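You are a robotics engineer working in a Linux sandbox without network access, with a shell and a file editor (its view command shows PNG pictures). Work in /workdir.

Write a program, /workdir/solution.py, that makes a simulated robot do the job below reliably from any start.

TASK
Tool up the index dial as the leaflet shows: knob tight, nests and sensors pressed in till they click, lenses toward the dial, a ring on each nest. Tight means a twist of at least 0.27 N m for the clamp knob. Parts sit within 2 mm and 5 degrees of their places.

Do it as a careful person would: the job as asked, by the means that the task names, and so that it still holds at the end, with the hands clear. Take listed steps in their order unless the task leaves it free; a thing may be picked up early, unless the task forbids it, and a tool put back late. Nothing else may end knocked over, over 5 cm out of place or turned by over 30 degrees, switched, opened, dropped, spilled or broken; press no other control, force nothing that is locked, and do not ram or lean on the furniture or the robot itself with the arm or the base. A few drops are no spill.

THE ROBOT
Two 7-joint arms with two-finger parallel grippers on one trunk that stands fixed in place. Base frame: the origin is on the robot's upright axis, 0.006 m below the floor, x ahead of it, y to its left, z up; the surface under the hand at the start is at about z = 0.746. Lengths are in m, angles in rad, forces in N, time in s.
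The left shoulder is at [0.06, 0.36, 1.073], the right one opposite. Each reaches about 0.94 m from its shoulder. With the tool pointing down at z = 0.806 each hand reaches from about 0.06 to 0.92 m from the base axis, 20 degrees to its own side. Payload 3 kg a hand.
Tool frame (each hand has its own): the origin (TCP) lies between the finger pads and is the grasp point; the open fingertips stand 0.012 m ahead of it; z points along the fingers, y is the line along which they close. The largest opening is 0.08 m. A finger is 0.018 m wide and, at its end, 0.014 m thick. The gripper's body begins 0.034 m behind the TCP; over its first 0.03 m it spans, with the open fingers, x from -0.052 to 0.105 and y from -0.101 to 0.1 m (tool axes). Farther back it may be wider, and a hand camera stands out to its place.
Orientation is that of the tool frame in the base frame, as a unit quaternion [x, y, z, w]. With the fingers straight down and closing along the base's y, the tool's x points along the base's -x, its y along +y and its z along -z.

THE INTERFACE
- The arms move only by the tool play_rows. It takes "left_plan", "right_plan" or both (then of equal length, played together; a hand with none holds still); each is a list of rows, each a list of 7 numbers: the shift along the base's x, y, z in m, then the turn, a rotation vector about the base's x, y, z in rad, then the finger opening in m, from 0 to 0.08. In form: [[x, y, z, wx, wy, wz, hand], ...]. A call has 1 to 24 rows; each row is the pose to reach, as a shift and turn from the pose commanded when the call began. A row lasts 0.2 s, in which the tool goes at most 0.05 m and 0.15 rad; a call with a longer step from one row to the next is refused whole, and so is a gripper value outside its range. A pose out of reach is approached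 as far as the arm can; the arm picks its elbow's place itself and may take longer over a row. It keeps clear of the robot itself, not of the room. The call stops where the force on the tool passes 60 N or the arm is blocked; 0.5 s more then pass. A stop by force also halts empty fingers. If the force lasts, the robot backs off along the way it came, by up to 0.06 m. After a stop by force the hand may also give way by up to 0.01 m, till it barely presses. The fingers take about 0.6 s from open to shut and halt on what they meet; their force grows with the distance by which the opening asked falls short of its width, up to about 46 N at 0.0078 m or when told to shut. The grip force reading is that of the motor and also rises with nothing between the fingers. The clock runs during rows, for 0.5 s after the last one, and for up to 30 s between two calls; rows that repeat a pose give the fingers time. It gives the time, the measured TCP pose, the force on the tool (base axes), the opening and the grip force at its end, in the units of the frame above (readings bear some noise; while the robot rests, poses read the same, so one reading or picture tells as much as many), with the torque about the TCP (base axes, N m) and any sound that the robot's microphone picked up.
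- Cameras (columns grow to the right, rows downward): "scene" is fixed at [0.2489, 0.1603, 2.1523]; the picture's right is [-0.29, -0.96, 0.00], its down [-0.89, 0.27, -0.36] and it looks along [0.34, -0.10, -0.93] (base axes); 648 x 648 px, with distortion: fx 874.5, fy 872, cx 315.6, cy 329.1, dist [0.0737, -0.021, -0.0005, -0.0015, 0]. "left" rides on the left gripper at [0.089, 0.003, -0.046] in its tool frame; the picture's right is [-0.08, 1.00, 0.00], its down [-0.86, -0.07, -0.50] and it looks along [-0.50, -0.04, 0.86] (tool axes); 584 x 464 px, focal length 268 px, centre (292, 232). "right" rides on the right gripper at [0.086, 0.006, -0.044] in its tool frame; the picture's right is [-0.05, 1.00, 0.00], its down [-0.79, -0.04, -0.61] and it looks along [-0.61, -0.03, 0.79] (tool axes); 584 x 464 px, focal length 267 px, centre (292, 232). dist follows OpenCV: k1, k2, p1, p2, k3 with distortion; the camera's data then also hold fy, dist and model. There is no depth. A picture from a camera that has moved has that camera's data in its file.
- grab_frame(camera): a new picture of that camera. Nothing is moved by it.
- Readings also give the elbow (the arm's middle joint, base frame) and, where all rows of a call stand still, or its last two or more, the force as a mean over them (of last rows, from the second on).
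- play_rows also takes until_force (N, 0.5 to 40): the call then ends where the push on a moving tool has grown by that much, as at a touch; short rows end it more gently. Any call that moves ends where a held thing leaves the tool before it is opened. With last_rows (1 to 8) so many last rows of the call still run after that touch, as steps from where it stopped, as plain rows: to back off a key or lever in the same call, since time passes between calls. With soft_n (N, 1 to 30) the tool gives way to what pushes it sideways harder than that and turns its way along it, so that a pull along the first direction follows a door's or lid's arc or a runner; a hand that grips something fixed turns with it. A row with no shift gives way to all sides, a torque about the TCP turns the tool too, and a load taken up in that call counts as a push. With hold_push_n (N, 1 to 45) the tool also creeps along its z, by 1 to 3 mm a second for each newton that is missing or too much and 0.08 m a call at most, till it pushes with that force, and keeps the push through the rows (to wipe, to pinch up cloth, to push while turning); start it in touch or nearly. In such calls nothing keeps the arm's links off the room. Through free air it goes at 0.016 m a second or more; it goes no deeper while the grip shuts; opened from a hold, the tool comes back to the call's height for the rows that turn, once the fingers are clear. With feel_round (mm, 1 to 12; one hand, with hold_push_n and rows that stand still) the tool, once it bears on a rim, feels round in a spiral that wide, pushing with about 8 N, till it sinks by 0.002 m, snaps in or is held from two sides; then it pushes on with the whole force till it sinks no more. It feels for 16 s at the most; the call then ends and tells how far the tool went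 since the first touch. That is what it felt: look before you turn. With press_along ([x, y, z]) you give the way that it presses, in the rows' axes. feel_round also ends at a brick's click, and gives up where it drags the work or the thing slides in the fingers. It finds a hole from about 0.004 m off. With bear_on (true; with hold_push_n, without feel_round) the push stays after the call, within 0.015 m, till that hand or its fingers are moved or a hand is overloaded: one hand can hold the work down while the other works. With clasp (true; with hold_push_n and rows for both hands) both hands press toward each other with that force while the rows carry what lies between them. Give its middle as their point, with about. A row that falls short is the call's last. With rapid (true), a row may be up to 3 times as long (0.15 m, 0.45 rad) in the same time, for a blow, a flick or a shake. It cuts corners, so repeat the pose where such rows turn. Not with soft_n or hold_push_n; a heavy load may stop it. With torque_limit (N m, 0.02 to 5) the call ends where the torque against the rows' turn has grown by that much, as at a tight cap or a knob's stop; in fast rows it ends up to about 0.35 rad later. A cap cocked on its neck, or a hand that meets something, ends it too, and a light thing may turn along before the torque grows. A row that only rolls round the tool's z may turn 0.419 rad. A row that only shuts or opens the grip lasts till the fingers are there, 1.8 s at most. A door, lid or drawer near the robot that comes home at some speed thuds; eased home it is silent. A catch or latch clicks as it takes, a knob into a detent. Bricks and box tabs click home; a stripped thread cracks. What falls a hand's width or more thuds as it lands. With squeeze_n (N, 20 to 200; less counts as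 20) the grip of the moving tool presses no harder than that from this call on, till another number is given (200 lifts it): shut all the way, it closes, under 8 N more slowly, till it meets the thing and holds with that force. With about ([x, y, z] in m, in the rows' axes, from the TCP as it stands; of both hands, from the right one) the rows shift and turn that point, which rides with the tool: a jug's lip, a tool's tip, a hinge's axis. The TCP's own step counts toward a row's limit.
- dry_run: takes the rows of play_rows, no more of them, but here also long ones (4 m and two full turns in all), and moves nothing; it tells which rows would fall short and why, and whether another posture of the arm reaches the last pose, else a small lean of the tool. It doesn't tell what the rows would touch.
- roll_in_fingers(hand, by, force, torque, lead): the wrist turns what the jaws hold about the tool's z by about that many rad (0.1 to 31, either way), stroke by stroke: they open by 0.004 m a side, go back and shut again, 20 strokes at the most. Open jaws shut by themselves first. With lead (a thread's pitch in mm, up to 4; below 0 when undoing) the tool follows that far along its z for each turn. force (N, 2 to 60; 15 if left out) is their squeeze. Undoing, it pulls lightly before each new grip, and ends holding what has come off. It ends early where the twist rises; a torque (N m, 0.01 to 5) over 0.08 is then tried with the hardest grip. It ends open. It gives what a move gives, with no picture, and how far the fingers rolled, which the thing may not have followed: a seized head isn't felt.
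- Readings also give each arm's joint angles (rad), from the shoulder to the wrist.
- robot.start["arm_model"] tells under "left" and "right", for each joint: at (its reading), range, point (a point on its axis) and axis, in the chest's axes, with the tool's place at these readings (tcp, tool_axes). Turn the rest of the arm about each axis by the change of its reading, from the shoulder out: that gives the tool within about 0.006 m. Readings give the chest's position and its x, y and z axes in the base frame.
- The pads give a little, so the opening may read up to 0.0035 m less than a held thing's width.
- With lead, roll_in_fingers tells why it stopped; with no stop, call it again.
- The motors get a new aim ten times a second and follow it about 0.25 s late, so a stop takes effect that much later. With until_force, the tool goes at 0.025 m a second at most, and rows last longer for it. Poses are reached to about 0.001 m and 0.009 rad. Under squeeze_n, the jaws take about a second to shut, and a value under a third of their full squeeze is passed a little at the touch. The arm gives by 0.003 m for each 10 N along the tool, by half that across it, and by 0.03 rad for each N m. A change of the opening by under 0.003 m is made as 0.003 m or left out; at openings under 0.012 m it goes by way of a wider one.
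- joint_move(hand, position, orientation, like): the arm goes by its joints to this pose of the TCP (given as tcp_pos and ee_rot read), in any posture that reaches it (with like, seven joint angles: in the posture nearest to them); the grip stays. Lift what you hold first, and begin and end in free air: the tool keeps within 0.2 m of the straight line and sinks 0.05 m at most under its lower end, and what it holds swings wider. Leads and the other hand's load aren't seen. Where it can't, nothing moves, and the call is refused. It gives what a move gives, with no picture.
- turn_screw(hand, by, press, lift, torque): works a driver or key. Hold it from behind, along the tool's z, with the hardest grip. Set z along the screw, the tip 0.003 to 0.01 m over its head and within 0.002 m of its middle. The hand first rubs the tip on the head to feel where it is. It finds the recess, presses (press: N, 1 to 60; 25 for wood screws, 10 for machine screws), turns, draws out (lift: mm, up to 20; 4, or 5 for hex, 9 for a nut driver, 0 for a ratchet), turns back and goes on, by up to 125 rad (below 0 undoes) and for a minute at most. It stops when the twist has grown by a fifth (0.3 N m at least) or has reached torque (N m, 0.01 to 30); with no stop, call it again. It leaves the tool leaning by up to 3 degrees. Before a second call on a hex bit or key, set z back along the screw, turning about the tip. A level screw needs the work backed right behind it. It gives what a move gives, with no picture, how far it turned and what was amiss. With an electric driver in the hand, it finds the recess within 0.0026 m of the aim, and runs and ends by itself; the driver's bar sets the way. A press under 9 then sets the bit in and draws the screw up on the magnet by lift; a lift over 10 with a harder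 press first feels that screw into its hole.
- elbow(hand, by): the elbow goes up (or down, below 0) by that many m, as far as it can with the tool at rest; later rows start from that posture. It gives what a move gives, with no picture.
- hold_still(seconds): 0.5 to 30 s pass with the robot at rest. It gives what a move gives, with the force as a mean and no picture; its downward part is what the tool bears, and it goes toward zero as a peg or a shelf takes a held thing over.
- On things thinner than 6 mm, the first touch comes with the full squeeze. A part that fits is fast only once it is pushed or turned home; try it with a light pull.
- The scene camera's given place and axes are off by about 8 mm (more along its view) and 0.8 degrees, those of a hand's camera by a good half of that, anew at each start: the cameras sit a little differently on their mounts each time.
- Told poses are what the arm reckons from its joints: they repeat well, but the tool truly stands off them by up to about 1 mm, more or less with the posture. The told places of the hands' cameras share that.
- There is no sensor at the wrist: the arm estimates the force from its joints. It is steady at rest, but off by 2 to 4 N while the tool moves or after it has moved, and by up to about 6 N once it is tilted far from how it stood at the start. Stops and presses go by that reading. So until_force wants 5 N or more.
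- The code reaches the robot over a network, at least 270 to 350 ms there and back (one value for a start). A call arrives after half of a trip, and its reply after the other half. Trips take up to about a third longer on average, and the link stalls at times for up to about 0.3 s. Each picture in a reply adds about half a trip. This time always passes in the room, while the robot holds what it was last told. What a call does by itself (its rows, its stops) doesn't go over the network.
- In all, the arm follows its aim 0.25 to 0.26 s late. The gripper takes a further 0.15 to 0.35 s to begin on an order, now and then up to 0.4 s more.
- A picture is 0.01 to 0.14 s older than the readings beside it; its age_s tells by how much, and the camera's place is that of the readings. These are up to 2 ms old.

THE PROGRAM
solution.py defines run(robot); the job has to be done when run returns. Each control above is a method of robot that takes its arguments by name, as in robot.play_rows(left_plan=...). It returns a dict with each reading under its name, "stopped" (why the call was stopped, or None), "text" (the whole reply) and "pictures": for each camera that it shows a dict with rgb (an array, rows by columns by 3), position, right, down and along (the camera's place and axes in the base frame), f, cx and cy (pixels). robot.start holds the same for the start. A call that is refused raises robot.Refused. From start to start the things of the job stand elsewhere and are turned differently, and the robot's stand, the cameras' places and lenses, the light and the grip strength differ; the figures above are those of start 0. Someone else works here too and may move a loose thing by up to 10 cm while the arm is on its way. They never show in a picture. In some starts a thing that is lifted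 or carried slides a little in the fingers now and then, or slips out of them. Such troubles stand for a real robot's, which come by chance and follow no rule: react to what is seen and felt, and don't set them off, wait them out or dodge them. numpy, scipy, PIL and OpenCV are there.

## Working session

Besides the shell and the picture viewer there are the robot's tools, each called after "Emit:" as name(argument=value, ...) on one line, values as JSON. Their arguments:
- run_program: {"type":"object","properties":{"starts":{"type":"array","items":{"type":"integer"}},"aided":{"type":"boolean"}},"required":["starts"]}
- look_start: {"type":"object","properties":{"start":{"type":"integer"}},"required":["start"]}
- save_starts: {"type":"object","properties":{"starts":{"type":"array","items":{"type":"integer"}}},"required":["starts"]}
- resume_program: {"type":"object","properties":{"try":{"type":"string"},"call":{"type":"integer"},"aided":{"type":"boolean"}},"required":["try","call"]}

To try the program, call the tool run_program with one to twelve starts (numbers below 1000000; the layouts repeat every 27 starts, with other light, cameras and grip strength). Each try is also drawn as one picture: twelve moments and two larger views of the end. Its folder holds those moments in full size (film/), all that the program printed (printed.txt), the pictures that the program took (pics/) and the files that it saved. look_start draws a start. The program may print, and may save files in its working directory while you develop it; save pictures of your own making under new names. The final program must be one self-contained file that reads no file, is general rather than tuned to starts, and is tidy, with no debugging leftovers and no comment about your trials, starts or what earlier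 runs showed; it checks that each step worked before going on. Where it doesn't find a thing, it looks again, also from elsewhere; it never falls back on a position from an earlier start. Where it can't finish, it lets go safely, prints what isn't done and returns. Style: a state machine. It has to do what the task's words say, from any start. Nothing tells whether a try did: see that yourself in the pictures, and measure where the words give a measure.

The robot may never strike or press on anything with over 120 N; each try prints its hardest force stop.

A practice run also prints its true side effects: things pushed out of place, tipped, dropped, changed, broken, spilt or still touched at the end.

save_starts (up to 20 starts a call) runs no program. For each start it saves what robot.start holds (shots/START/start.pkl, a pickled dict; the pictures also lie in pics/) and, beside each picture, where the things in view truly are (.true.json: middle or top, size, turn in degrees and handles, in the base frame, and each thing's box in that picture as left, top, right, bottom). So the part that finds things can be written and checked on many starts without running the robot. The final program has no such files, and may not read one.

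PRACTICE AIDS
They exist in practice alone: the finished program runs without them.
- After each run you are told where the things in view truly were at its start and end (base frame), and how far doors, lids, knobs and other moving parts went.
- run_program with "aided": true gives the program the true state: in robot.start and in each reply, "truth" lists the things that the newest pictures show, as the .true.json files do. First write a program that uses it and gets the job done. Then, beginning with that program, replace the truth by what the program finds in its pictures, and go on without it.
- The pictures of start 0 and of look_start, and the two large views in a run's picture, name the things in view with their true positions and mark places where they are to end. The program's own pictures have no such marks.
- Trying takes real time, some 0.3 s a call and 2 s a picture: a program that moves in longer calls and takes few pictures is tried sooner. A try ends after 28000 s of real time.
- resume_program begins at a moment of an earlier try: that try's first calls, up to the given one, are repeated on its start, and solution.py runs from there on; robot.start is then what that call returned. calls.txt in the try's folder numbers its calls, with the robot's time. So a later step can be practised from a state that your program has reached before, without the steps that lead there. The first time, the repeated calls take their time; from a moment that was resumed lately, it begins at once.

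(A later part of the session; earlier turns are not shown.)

```bash
cd /workdir && ls -la . src dev data | head -120
```

```text
.:
total 52
drwxr-xr-x  9 agent agent 4096 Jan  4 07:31 .
drwxr-xr-x 22 root  root  4096 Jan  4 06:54 ..
drwxr-xr-x  2 agent agent 4096 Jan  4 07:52 data
drwxr-xr-x  3 agent agent 4096 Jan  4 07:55 dev
drwxr-xr-x  2 agent agent 4096 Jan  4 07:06 pics
drwxr-xr-x 34 agent agent 4096 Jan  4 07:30 runs
drwxr-xr-x 42 agent agent 4096 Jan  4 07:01 shots
-rw-r--r--  1 agent agent 5201 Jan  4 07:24 solution.py
drwxr-xr-x  2 agent agent 4096 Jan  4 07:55 src
drwxr-xr-x  3 agent agent 4096 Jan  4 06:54 start0
-rw-r--r--  1 agent agent  522 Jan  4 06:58 tools_truth.py

data:
total 469888
drwxr-xr-x 2 agent agent     4096 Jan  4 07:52 .
drwxr-xr-x 9 agent agent     4096 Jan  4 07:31 ..
-rw-r--r-- 1 agent agent   112828 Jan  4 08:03 all.pkl
-rw-r--r-- 1 agent agent      442 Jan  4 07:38 c5.pkl
-rw-r--r-- 1 agent agent    46512 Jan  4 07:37 c54.pkl
-rw-r--r-- 1 agent agent    42480 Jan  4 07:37 c55.pkl
-rw-r--r-- 1 agent agent    38400 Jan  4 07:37 c56.pkl
-rw-r--r-- 1 agent agent    39144 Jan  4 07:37 c57.pkl
-rw-r--r-- 1 agent agent    41760 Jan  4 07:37 c58.pkl
-rw-r--r-- 1 agent agent    46656 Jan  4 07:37 c59.pkl
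-rw-r--r-- 1 agent agent    36744 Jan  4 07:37 c60.pkl
-rw-r--r-- 1 agent agent    39936 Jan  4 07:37 c61.pkl
-rw-r--r-- 1 agent agent    41304 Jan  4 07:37 c62.pkl
-rw-r--r-- 1 agent agent    36048 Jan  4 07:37 c63.pkl
-rw-r--r-- 1 agent agent    40056 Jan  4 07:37 c64.pkl
-rw-r--r-- 1 agent agent    36384 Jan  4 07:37 c65.pkl
-rw-r--r-- 1 agent agent    41784 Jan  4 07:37 c66.pkl
-rw-r--r-- 1 agent agent    41784 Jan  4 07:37 c67.pkl
-rw-r--r-- 1 agent agent    43296 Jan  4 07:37 c68.pkl
-rw-r--r-- 1 agent agent    59136 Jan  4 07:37 c69.pkl
-rw-r--r-- 1 agent agent    23256 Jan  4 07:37 c70.pkl
-rw-r--r-- 1 agent agent    27216 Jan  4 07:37 c71.pkl
-rw-r--r-- 1 agent agent    55632 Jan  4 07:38 c72.pkl
-rw-r--r-- 1 agent agent    32664 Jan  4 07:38 c73.pkl
-rw-r--r-- 1 agent agent    53640 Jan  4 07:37 c74.pkl
-rw-r--r-- 1 agent agent    44112 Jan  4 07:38 c75.pkl
-rw-r--r-- 1 agent agent    47016 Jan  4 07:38 c76.pkl
-rw-r--r-- 1 agent agent    50112 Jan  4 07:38 c77.pkl
-rw-r--r-- 1 agent agent    37656 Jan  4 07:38 c78.pkl
-rw-r--r-- 1 agent agent    33432 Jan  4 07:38 c79.pkl
-rw-r--r-- 1 agent agent    58560 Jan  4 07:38 c80.pkl
-rw-r--r-- 1 agent agent    27999 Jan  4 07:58 large.pkl
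-rw-r--r-- 1 agent agent 17647977 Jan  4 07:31 s54.pkl
-rw-r--r-- 1 agent agent 17647876 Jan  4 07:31 s55.pkl
-rw-r--r-- 1 agent agent 18468096 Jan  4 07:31 s56.pkl
-rw-r--r-- 1 agent agent 17648039 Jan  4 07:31 s57.pkl
-rw-r--r-- 1 agent agent 17647955 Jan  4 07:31 s58.pkl
-rw-r--r-- 1 agent agent 17648017 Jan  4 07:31 s59.pkl
-rw-r--r-- 1 agent agent 17648027 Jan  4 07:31 s60.pkl
-rw-r--r-- 1 agent agent 17648031 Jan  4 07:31 s61.pkl
-rw-r--r-- 1 agent agent 17647994 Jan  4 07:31 s62.pkl
-rw-r--r-- 1 agent agent 17648076 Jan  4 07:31 s63.pkl
-rw-r--r-- 1 agent agent 17648380 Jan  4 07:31 s64.pkl
-rw-r--r-- 1 agent agent 17648343 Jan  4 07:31 s65.pkl
-rw-r--r-- 1 agent agent 17649030 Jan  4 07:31 s66.pkl
-rw-r--r-- 1 agent agent 17648093 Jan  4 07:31 s67.pkl
-rw-r--r-- 1 agent agent 17648012 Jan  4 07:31 s68.pkl
-rw-r--r-- 1 agent agent 17648072 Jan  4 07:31 s69.pkl
-rw-r--r-- 1 agent agent 17648288 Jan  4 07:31 s70.pkl
-rw-r--r-- 1 agent agent 17648281 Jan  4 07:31 s71.pkl
-rw-r--r-- 1 agent agent 18467622 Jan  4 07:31 s72.pkl
-rw-r--r-- 1 agent agent 18468379 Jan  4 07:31 s73.pkl
-rw-r--r-- 1 agent agent 17648079 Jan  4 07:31 s74.pkl
-rw-r--r-- 1 agent agent 17647959 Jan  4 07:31 s75.pkl
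-rw-r--r-- 1 agent agent 17647971 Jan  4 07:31 s76.pkl
-rw-r--r-- 1 agent agent 18467765 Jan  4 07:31 s77.pkl
-rw-r--r-- 1 agent agent 17648017 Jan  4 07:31 s78.pkl
-rw-r--r-- 1 agent agent 17647960 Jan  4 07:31 s79.pkl
-rw-r--r-- 1 agent agent 17648047 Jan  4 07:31 s80.pkl

dev:
total 120
drwxr-xr-x 3 agent agent 4096 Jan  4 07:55 .
drwxr-xr-x 9 agent agent 4096 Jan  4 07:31 ..
-rw-r--r-- 1 agent agent 1394 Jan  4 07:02 base0.py
-rw-r--r-- 1 agent agent 2572 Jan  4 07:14 base1.py
-rw-r--r-- 1 agent agent 2163 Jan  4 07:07 cal0.py
-rw-r--r-- 1 agent agent  244 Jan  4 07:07 cal5.pkl
-rw-r--r-- 1 agent agent 3059 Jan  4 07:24 collect.py
drwxr-xr-x 2 agent agent 4096 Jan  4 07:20 e5
-rw-r--r-- 1 agent agent  872 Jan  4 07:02 geo.py
-rw-r--r-- 1 agent agent 4820 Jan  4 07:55 lib.py
-rw-r--r-- 1 agent agent 1832 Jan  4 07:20 meas.py
-rw-r--r-- 1 agent agent  985 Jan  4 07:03 mont.py
-rw-r--r-- 1 agent agent  638 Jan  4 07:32 show.py
-rw-r--r-- 1 agent agent  492 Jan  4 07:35 t1.py
-rw-r--r-- 1 agent agent 1481 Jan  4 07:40 t10.py
-rw-r--r-- 1 agent agent  348 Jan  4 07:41 t11.py
-rw-r--r-- 1 agent agent  907 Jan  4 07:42 t12.py
-rw-r--r-- 1 agent agent 1285 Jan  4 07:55 t13.py
-rw-r--r-- 1 agent agent  802 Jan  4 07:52 t14.py
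-rw-r--r-- 1 agent agent  858 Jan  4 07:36 t2.py
-rw-r--r-- 1 agent agent  304 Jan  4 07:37 t3.py
-rw-r--r-- 1 agent agent  883 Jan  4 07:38 t4.py
-rw-r--r-- 1 agent agent 2163 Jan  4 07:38 t5.py
-rw-r--r-- 1 agent agent 1078 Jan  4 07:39 t6.py
-rw-r--r-- 1 agent agent  608 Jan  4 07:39 t7.py
-rw-r--r-- 1 agent agent  948 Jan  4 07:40 t8.py
-rw-r--r-- 1 agent agent 1010 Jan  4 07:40 t9.py
-rw-r--r-- 1 agent agent 1053 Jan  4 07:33 z1.py
-rw-r--r-- 1 agent agent  401 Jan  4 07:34 z2.py

src:
total 68
drwxr-xr-x 2 agent agent  4096 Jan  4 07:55 .
drwxr-xr-x 9 agent agent  4096 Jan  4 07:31 ..
-rw-r--r-- 1 agent agent  2280 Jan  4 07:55 p1_geometry.py
-rw-r--r-- 1 agent agent  6229 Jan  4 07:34 p2_shapes.py
-rw-r--r-- 1 agent agent  8037 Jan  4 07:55 p3_things.py
-rw-r--r-- 1 agent agent 13053 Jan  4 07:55 p4_views.py
-rw-r--r-- 1 agent agent 13602 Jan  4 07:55 p5_bench.py
-rw-r--r-- 1 agent agent  7529 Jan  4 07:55 p6_arm.py
```

```bash
cd /workdir && cat src/p1_geometry.py src/p2_shapes.py src/p3_things.py
```

```text
import copy
import functools
import heapq
import itertools
from dataclasses import dataclass

import cv2
import numpy as np
from scipy.optimize import least_squares
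from scipy.spatial.transform import Rotation

# ---------------------------------------------------------------------------
# Poses: 4 x 4 matrices, in metres
# ---------------------------------------------------------------------------

X, Y, Z = np.eye(3)
MM = 0.001
DEG = np.pi / 180
FINGERS_DOWN = np.diag([-1.0, 1.0, -1.0, 1.0])
norm = np.linalg.norm
inv = np.linalg.inv


def pose_of(position=(0, 0, 0), turn=(0, 0, 0)):
    """The pose at a position, turned by a rotation vector."""
    pose = np.eye(4)
    pose[:3, :3] = cv2.Rodrigues(np.array(turn, float))[0]
    pose[:3, 3] = position
    return pose


def turn_by(axis, angle):
    return pose_of(turn=np.asarray(axis) * angle)


def shifted(pose, by):
    return pose_of(by) @ pose


def put_at(pose, position):
    return shifted(pose, position - pose[:3, 3])


def turn_between(first, second):
    """The rotation vector that takes the first pose's axes to the second's."""
    return Rotation.from_matrix(second[:3, :3] @ first[:3, :3].T).as_rotvec()


def swing(first, second):
    """The shortest rotation vector that takes one unit vector to another."""
    axis = np.cross(first, second)
    angle = np.arctan2(norm(axis), first @ second)
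    return unit(axis) * angle if norm(axis) > 1e-9 else X * angle


def carry(pose, points):
    return points @ pose[:3, :3].T + pose[:3, 3]


def unit(vectors):
    return vectors / (norm(vectors, axis=-1, keepdims=True) + 1e-12)


def dot(first, second):
    return (first * second).sum(-1)


def wrap(angle):
    return (angle + np.pi) % (2 * np.pi) - np.pi


def bearing(vector):
    return np.arctan2(vector[1], vector[0])


def heading(angle):
    return np.array([np.cos(angle), np.sin(angle), 0.0])


def tilt_of(pose):
    return np.arccos(np.clip(pose[2, 2], -1, 1))


def eye_pose(position, yaw, pitch):
    """A hand camera that faces along yaw, raised from straight down by pitch."""
    along = heading(yaw) * np.sin(pitch) - Z * np.cos(pitch)
    right = heading(yaw + np.pi / 2)
    pose = pose_of(position)
    pose[:3, :3] = np.c_[right, np.cross(along, right), along]
    return pose



# ---------------------------------------------------------------------------
# Shapes, built from prisms whose sizes are given in millimetres
# ---------------------------------------------------------------------------

METAL, GREY, BLACK, YELLOW, WHITE, LENS, TABLE = range(7)


def circle(radius, x=0, y=0, lobes=0):
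    """A round outline, with five lobes if these are given a height."""
    count = int(np.clip(radius * 2.6, 16, 60))
    angles = np.arange(count) * 2 * np.pi / count
    radii = radius + lobes * np.cos(5 * angles)
    return np.c_[x + radii * np.cos(angles), y + radii * np.sin(angles)]


def rectangle(length, width, x=0, y=0):
    return np.array([[-1, -1], [1, -1], [1, 1], [-1, 1]]) * [length / 2, width / 2] + [x, y]


def spread(first, last, spacing):
    """The middles of equal steps from the first value to the last."""
    count = max(1, round(norm(last - first) / spacing))
    return np.linspace(first, last, 2 * count + 1)[1::2]


class Prism:
    """Points on a prism's edges and faces, and the planes that bound it.

    An edge point bears the normals of the two faces that meet there.
    Holes are (radius, x, y) and go right through.
    """

    def __init__(self, outline, low, high, shade=METAL, bevel=1.0, holes=(), turn=(0, 0, 0)):
        spacing = np.clip(np.ptp(outline, axis=0).max() / 12, 2.5, 6)
        corners = np.c_[outline, np.zeros(len(outline))]
        following = np.roll(corners, -1, axis=0)
        normals = unit(np.cross(following - corners, Z))
        heights = spread(low, high, spacing)
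        ends = ((low, -Z), (high, Z))
        edges, skin = [], []
        for first, last, normal, before in zip(corners, following, normals, np.roll(normals, 1, 0)):
            edges += [(first + Z * z, before, normal) for z in heights]
            for point in spread(first, last, spacing):
                edges += [(point + Z * z, face, normal) for z, face in ends]
                skin += [(point + Z * z, normal) for z in heights]
        for radius, x, y in holes:
            for outward in map(heading, np.arange(0, 360, 15 if radius > 6 else 30) * DEG):
                edges += [(outward * radius + [x, y, z], face, -outward) for z, face in ends]
        grid = [spread(column.min(), column.max(), spacing) for column in outline.T]
        for x, y in itertools.product(*grid):
            inside = cv2.pointPolygonTest(outline.astype(np.float32), (x, y), True) > 1
            if inside and all(np.hypot(x - a, y - b) > radius + 1 for radius, a, b in holes):
                skin += [([x, y, z], face) for z, face in ends]

        hull = cv2.convexHull(outline[::max(1, len(outline) // 12)].astype(np.float32))[:, 0]
        hull = np.c_[hull, np.zeros(len(hull))]
        planes = list(zip(hull, unit(np.cross(np.roll(hull, -1, axis=0) - hull, Z))))
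        planes += [(Z * z, face) for z, face in ends]

        axes = pose_of(turn=turn)[:3, :3]
        self.edges, self.skin, self.planes = (np.array(a) @ axes.T for a in (edges, skin, planes))
        for table in (self.edges, self.skin, self.planes):
            table[:, 0] *= MM
        self.shade, self.bevel = shade, bevel * MM


class Shape:
    """Prisms that together make up a thing."""

    def __init__(self, *prisms):
        planes = np.concatenate([prism.planes for prism in prisms])
        self.normals = planes[:, 1]
        self.offsets = (planes[:, 0] * planes[:, 1]).sum(1)
        self.firsts = np.cumsum([0] + [len(prism.planes) for prism in prisms[:-1]])
        self.edges = np.concatenate([prism.edges for prism in prisms])
        self.edge_shades = np.concatenate([[prism.shade] * len(prism.edges) for prism in prisms])
        self.bevels = np.concatenate([[prism.bevel] * len(prism.edges) for prism in prisms])
        skin = np.concatenate([prism.skin for prism in prisms])
        shades = np.concatenate([[prism.shade] * len(prism.skin) for prism in prisms])
        bare = self.distance(skin[:, 0] + skin[:, 1] * 0.1 * MM) > 0
        self.skin, self.skin_shades = skin[bare], shades[bare]
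        self.points = np.r_[self.edges[:, 0], self.skin[:, 0]]
        self.middle = (self.points.min(0) + self.points.max(0)) / 2
        self.radius = norm(self.points - self.middle, axis=1).max()

    def distance(self, points):
        """How far points lie outside the shape, at the least."""
        heights = points @ self.normals.T - self.offsets
        return np.maximum.reduceat(heights, self.firsts, axis=1).min(1)

    def hides(self, eye, points, margin):
        """Which points the shape, grown by a margin, hides from the eye."""
        slopes = (points - eye) @ self.normals.T + 1e-12
        crossings = (self.offsets + margin - self.normals @ eye) / slopes
        enter = np.maximum.reduceat(np.where(slopes < 0, crossings, 0), self.firsts, axis=1)
        leave = np.minimum.reduceat(np.where(slopes > 0, crossings, 1), self.firsts, axis=1)
        return (enter < leave).any(1)

    def edges_seen(self, eye):
        """The edge points that show: place, direction, outward direction and shade."""
        points, first, second = self.edges.transpose(1, 0, 2)
        facing = np.einsum('nij,nj->ni', self.edges[:, 1:], unit(eye - points))
        outline = facing.prod(1) < 0
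        bend = 1 - (first * second).sum(1)
        shown = outline | ((facing.min(1) > 0.15) & (bend > 0.5))
        shown[shown] = ~self.hides(eye, points[shown], -0.2 * MM)
        between = unit(first * abs(facing[:, 1:]) + second * abs(facing[:, :1]))
        between[~outline] = unit(first + second)[~outline]
        points = points + (between - first - second) * (self.bevels * (bend > 0.5))[:, None]
        shades = np.where(outline, self.edge_shades, METAL)
        return points[shown], unit(np.cross(first, second))[shown], between[shown], shades[shown]

    def skin_seen(self, eye):
        """The points on faces that show, with their shades and how squarely they face the eye."""
        facing = (self.skin[:, 1] * unit(eye - self.skin[:, 0])).sum(1)
        shown = (facing > 0.1) & (self.skin_shades != METAL)
        shown[shown] = ~self.hides(eye, self.skin[shown, 0], -0.2 * MM)
        return self.skin[shown, 0], self.skin_shades[shown], facing[shown]


# ---------------------------------------------------------------------------
# The hand, in the tool's frame
# ---------------------------------------------------------------------------

OPEN = 0.08
FINGERTIPS = 0.012
PALM = Prism(rectangle(42, 204), -105, -35)


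@functools.lru_cache(None)
def finger_prisms(gap, tips):
    prisms = []
    for outline, half_width in (([(-tips, 0), (6, 0), (6, 14.5), (-tips, 14.5)], 9),
                                ([(6, 7.5), (23, 17), (23, 26.5), (6, 16)], 10),
                                ([(22, 11), (40, 3), (40, 26.5), (22, 26.5)], 11)):
        outline = np.array(outline) + [0, gap / 2]
        for side in (outline, outline[::-1] * [1, -1]):
            prisms.append(Prism(side, -half_width, half_width, turn=Y * np.pi / 2))
    return prisms


@functools.lru_cache(None)
def fingers_shape(gap):
    return Shape(*finger_prisms(round(gap / MM), FINGERTIPS / MM))


@functools.lru_cache(None)
def hand_in_picture(gap):
    """What a hand's own camera sees of it."""
    return Shape(PALM, *finger_prisms(round(gap / MM), 10))


def body_shape(lens):
    """The hand without its fingers: palm, plug, camera and wrist."""
    x, y, z = carry(lens, -Z * 0.026) / MM
    return Shape(PALM, Prism(rectangle(60, 204), -105, -55),
                 Prism(rectangle(24, 32, -41), -82, -46),
                 Prism(rectangle(44, 36, x - 4, y), z - 22, z + 22),
                 Prism(rectangle(x, 36, x / 2), -110, z),
                 Prism(circle(46), -150, -105), Prism(circle(90), -152, -112),
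                 Prism(circle(75), -300, -152))


# ---------------------------------------------------------------------------
# The things of the job; each one's frame has its origin in the middle of its foot
# ---------------------------------------------------------------------------

def around(count, radius, first=0):
    """Places evenly spaced on a circle; the first one's angle is in degrees."""
    return [radius * heading((first + i * 360 / count) * DEG)[:2] for i in range(count)]


def attitudes(tilts=(0,), yaws=(0,), rolls=(0,)):
    return [turn_by(Z, yaw * DEG) @ turn_by(Y, tilt * DEG) @ turn_by(Z, roll * DEG)
            for tilt in tilts for yaw in yaws for roll in rolls]


def spins(step, end=360):
    return attitudes(yaws=range(0, end, step))


@dataclass(eq=False)
class Hold:
    """Where a part may be pinched: how high up and how wide it is there (mm), from which sides."""
    height: float
    width: float
    sides: list
    cost: float = 0


@dataclass(eq=False)
class Kind:
    name: str
    shape: Shape
    lies: list = ()       # the attitudes it may be found in, the usual one first
    shade: int = METAL    # the shade that gives a small part away
    twins: list = ()      # turns that only its details tell apart
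    holds: list = ()
    fits: list = ()       # the ways round in which it fits its seat
    is_round: bool = False
    either_way_up: bool = False
    most_lean: float = 46  # of the tool at the seat, in degrees
    entry: float = 0      # how far above its seat it begins to go in, in mm
    lead_in: float = 2.5  # how much farther it has to go to be surely in, in mm
    push: float = 18      # the push that takes it home, in N
    pressed: bool = False
    clicks: bool = False


class Thing:
    def __init__(self, kind, pose):
        self.kind, self.shape, self.pose = kind, kind.shape, pose

    @property
    def middle(self):
        return carry(self.pose, self.shape.middle)

    @property
    def points(self):
        return carry(self.pose, self.shape.points)

    def distance(self, points):
        return self.shape.distance(carry(inv(self.pose), points))


POSTS = [(118, 38), (118, -38)]
DOWEL_HOLES = around(2, 40)
NEST_HOLES = around(6, 71.9, 30)
ALL_ROUND = range(0, 360, 30)

PADS = Kind('pads', Shape(*(Prism(rectangle(0.2, 9.1, 8.9, y), -5.7, 9.6, BLACK, 0)
                            for y in (-44.55, 44.55))))
INDEXER = Kind(
    'indexer',
    Shape(Prism(rectangle(195, 160, 36.5), 0, 10, bevel=0.5),
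          Prism(rectangle(113, 110), 10, 48, bevel=3),
          Prism(circle(52), 52, 64, bevel=0.5, holes=[(4, *place) for place in DOWEL_HOLES]),
          Prism(circle(10), 64, 88), Prism(circle(3.8), 88, 110),
          Prism(circle(18, -31.5), 56, 101, turn=Y * np.pi / 2),
          *(Prism(rectangle(18, 28, x, y), 10, 67.5, METAL, 0.6, [(2.6, x, y - 7), (2.6, x, y + 7)])
            for x, y in POSTS),
          *(Prism(circle(4.8, x, y), 10, 14.5) for x in (-50, 122) for y in (-69, 69))),
    attitudes(yaws=range(-90, 91, 3)))
LEAFLET = Kind(
    'leaflet',
    Shape(Prism(np.array([(0, 0), (165, 0), (160, 261), (0, 5)]), -210, 210, turn=X * np.pi / 2)),
    attitudes(yaws=range(-90, 91, 2)))
RING_TRAY = Kind(
    'ring tray',
    Shape(Prism(rectangle(110, 166), 0, 6, BLACK),
          *(Prism(circle(13, x, y), 6, 16) for x in (-29, 29) for y in (-58, 0, 58))),
    spins(4, 180))
NEST_TRAY = Kind('nest tray', Shape(Prism(rectangle(110, 166), 0, 14.2, WHITE)), spins(4, 180))
RACK = Kind('rack', Shape(Prism(rectangle(40, 190), 0, 24.3, WHITE)),
            attitudes((0, 90), range(0, 180, 4)))
PLATE = Kind(
    'dial plate',
    Shape(Prism(circle(95), 0, 8, GREY, 0.5, [(4, *place) for place in DOWEL_HOLES]
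                + [(8.1, *place) for place in NEST_HOLES]),
          Prism(circle(22), 8, 26, holes=[(10, 0, 0)])),
    spins(5, 180), holds=[Hold(17, 44, spins(15))], fits=spins(180), most_lean=31,
    entry=46, lead_in=26)
DOWEL = Kind(
    'dowel', Shape(Prism(circle(3.9), 0, 18), Prism(circle(7), 18, 38, BLACK)),
    attitudes((0, 180)) + attitudes((45, 90, 135), ALL_ROUND), BLACK,
    holds=[Hold(27, 14, spins(15)), Hold(35, 14, spins(15), 0.5), Hold(17, 14, spins(15), 0.8)],
    fits=spins(15), is_round=True, entry=18, push=45, pressed=True)
WASHER = Kind(
    'washer', Shape(Prism(circle(17), 0, 8.8, YELLOW, 0.6, [(4.3, 0, 0)])),
    attitudes() + attitudes((35, 80), ALL_ROUND), YELLOW,
    holds=[Hold(4.6, 34, spins(15)), Hold(7, 34, spins(15), 0.5)],
    fits=spins(15), is_round=True, either_way_up=True, entry=20, lead_in=4)
KNOB = Kind(
    'knob',
    Shape(Prism(circle(8), 0, 16.6, BLACK), Prism(circle(17, lobes=2.5), 16.6, 28.5, BLACK, 0.7)),
    attitudes((0, 180), (0, 18, 36, 54)) + attitudes((55, 90, 140), ALL_ROUND, (36,)), BLACK,
    holds=[Hold(22, 38, spins(36)), Hold(7, 16, spins(18), 1)],
    fits=spins(15), most_lean=10, entry=10.5, lead_in=1.5, push=10)
SENSOR = Kind(
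    'sensor',
    Shape(Prism(rectangle(15.6, 24), 10, 44, YELLOW),
          Prism(rectangle(20, 18, -31), -8, -7.7, LENS, 0, turn=Y * np.pi / 2),
          Prism(circle(2.1, 0, -7), 0, 10, GREY), Prism(circle(2.1, 0, 7), 0, 10, GREY)),
    attitudes((90,), range(0, 180, 15), (0, 90, 180, 270)) + attitudes((180,), ALL_ROUND), YELLOW,
    twins=[pose_of(Z * 0.027, axis * np.pi) @ pose_of(-Z * 0.027) for axis in (X, Y, Z)],
    holds=[Hold(height, width, attitudes(yaws=yaws), cost + more)
           for height, cost in ((27, 0), (17, 0.1), (37, 0.1), (12, 0.6), (42, 0.6))
           for width, yaws, more in ((24, (0, 180), 0), (16, (90, 270), 0.2))]
    + [Hold(22, 44, attitudes((90,), (0,), (90, 270)), 1.5)],
    fits=attitudes(), entry=10, lead_in=4, push=50, pressed=True, clicks=True)
NEST = Kind(
    'nest',
    Shape(Prism(circle(8), 0, 8), Prism(circle(18.9), 8, 19, BLACK), Prism(circle(13.5), 19, 24),
          Prism(circle(10.7), 24, 32.5, bevel=0), Prism(circle(9), 32.5, 34.4, bevel=0)),
    attitudes((0, 180)) + attitudes((35, 90, 120), ALL_ROUND), BLACK,
    holds=[Hold(13.5, 38, spins(15)), Hold(17, 38, spins(15), 0.3), Hold(29, 22, spins(15), 0.4)],
    fits=spins(15), is_round=True, entry=8, push=50, pressed=True, clicks=True)
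RING = Kind(
    'ring', Shape(Prism(circle(16.1), 0, 7.2, WHITE, 1.2, [(10.7, 0, 0)])),
    attitudes() + attitudes((35, 80), ALL_ROUND), WHITE,
    holds=[Hold(4.2, 32, spins(15)), Hold(6, 32, spins(15), 0.5)],
    fits=spins(15), is_round=True, either_way_up=True, entry=10.4, lead_in=4)
```

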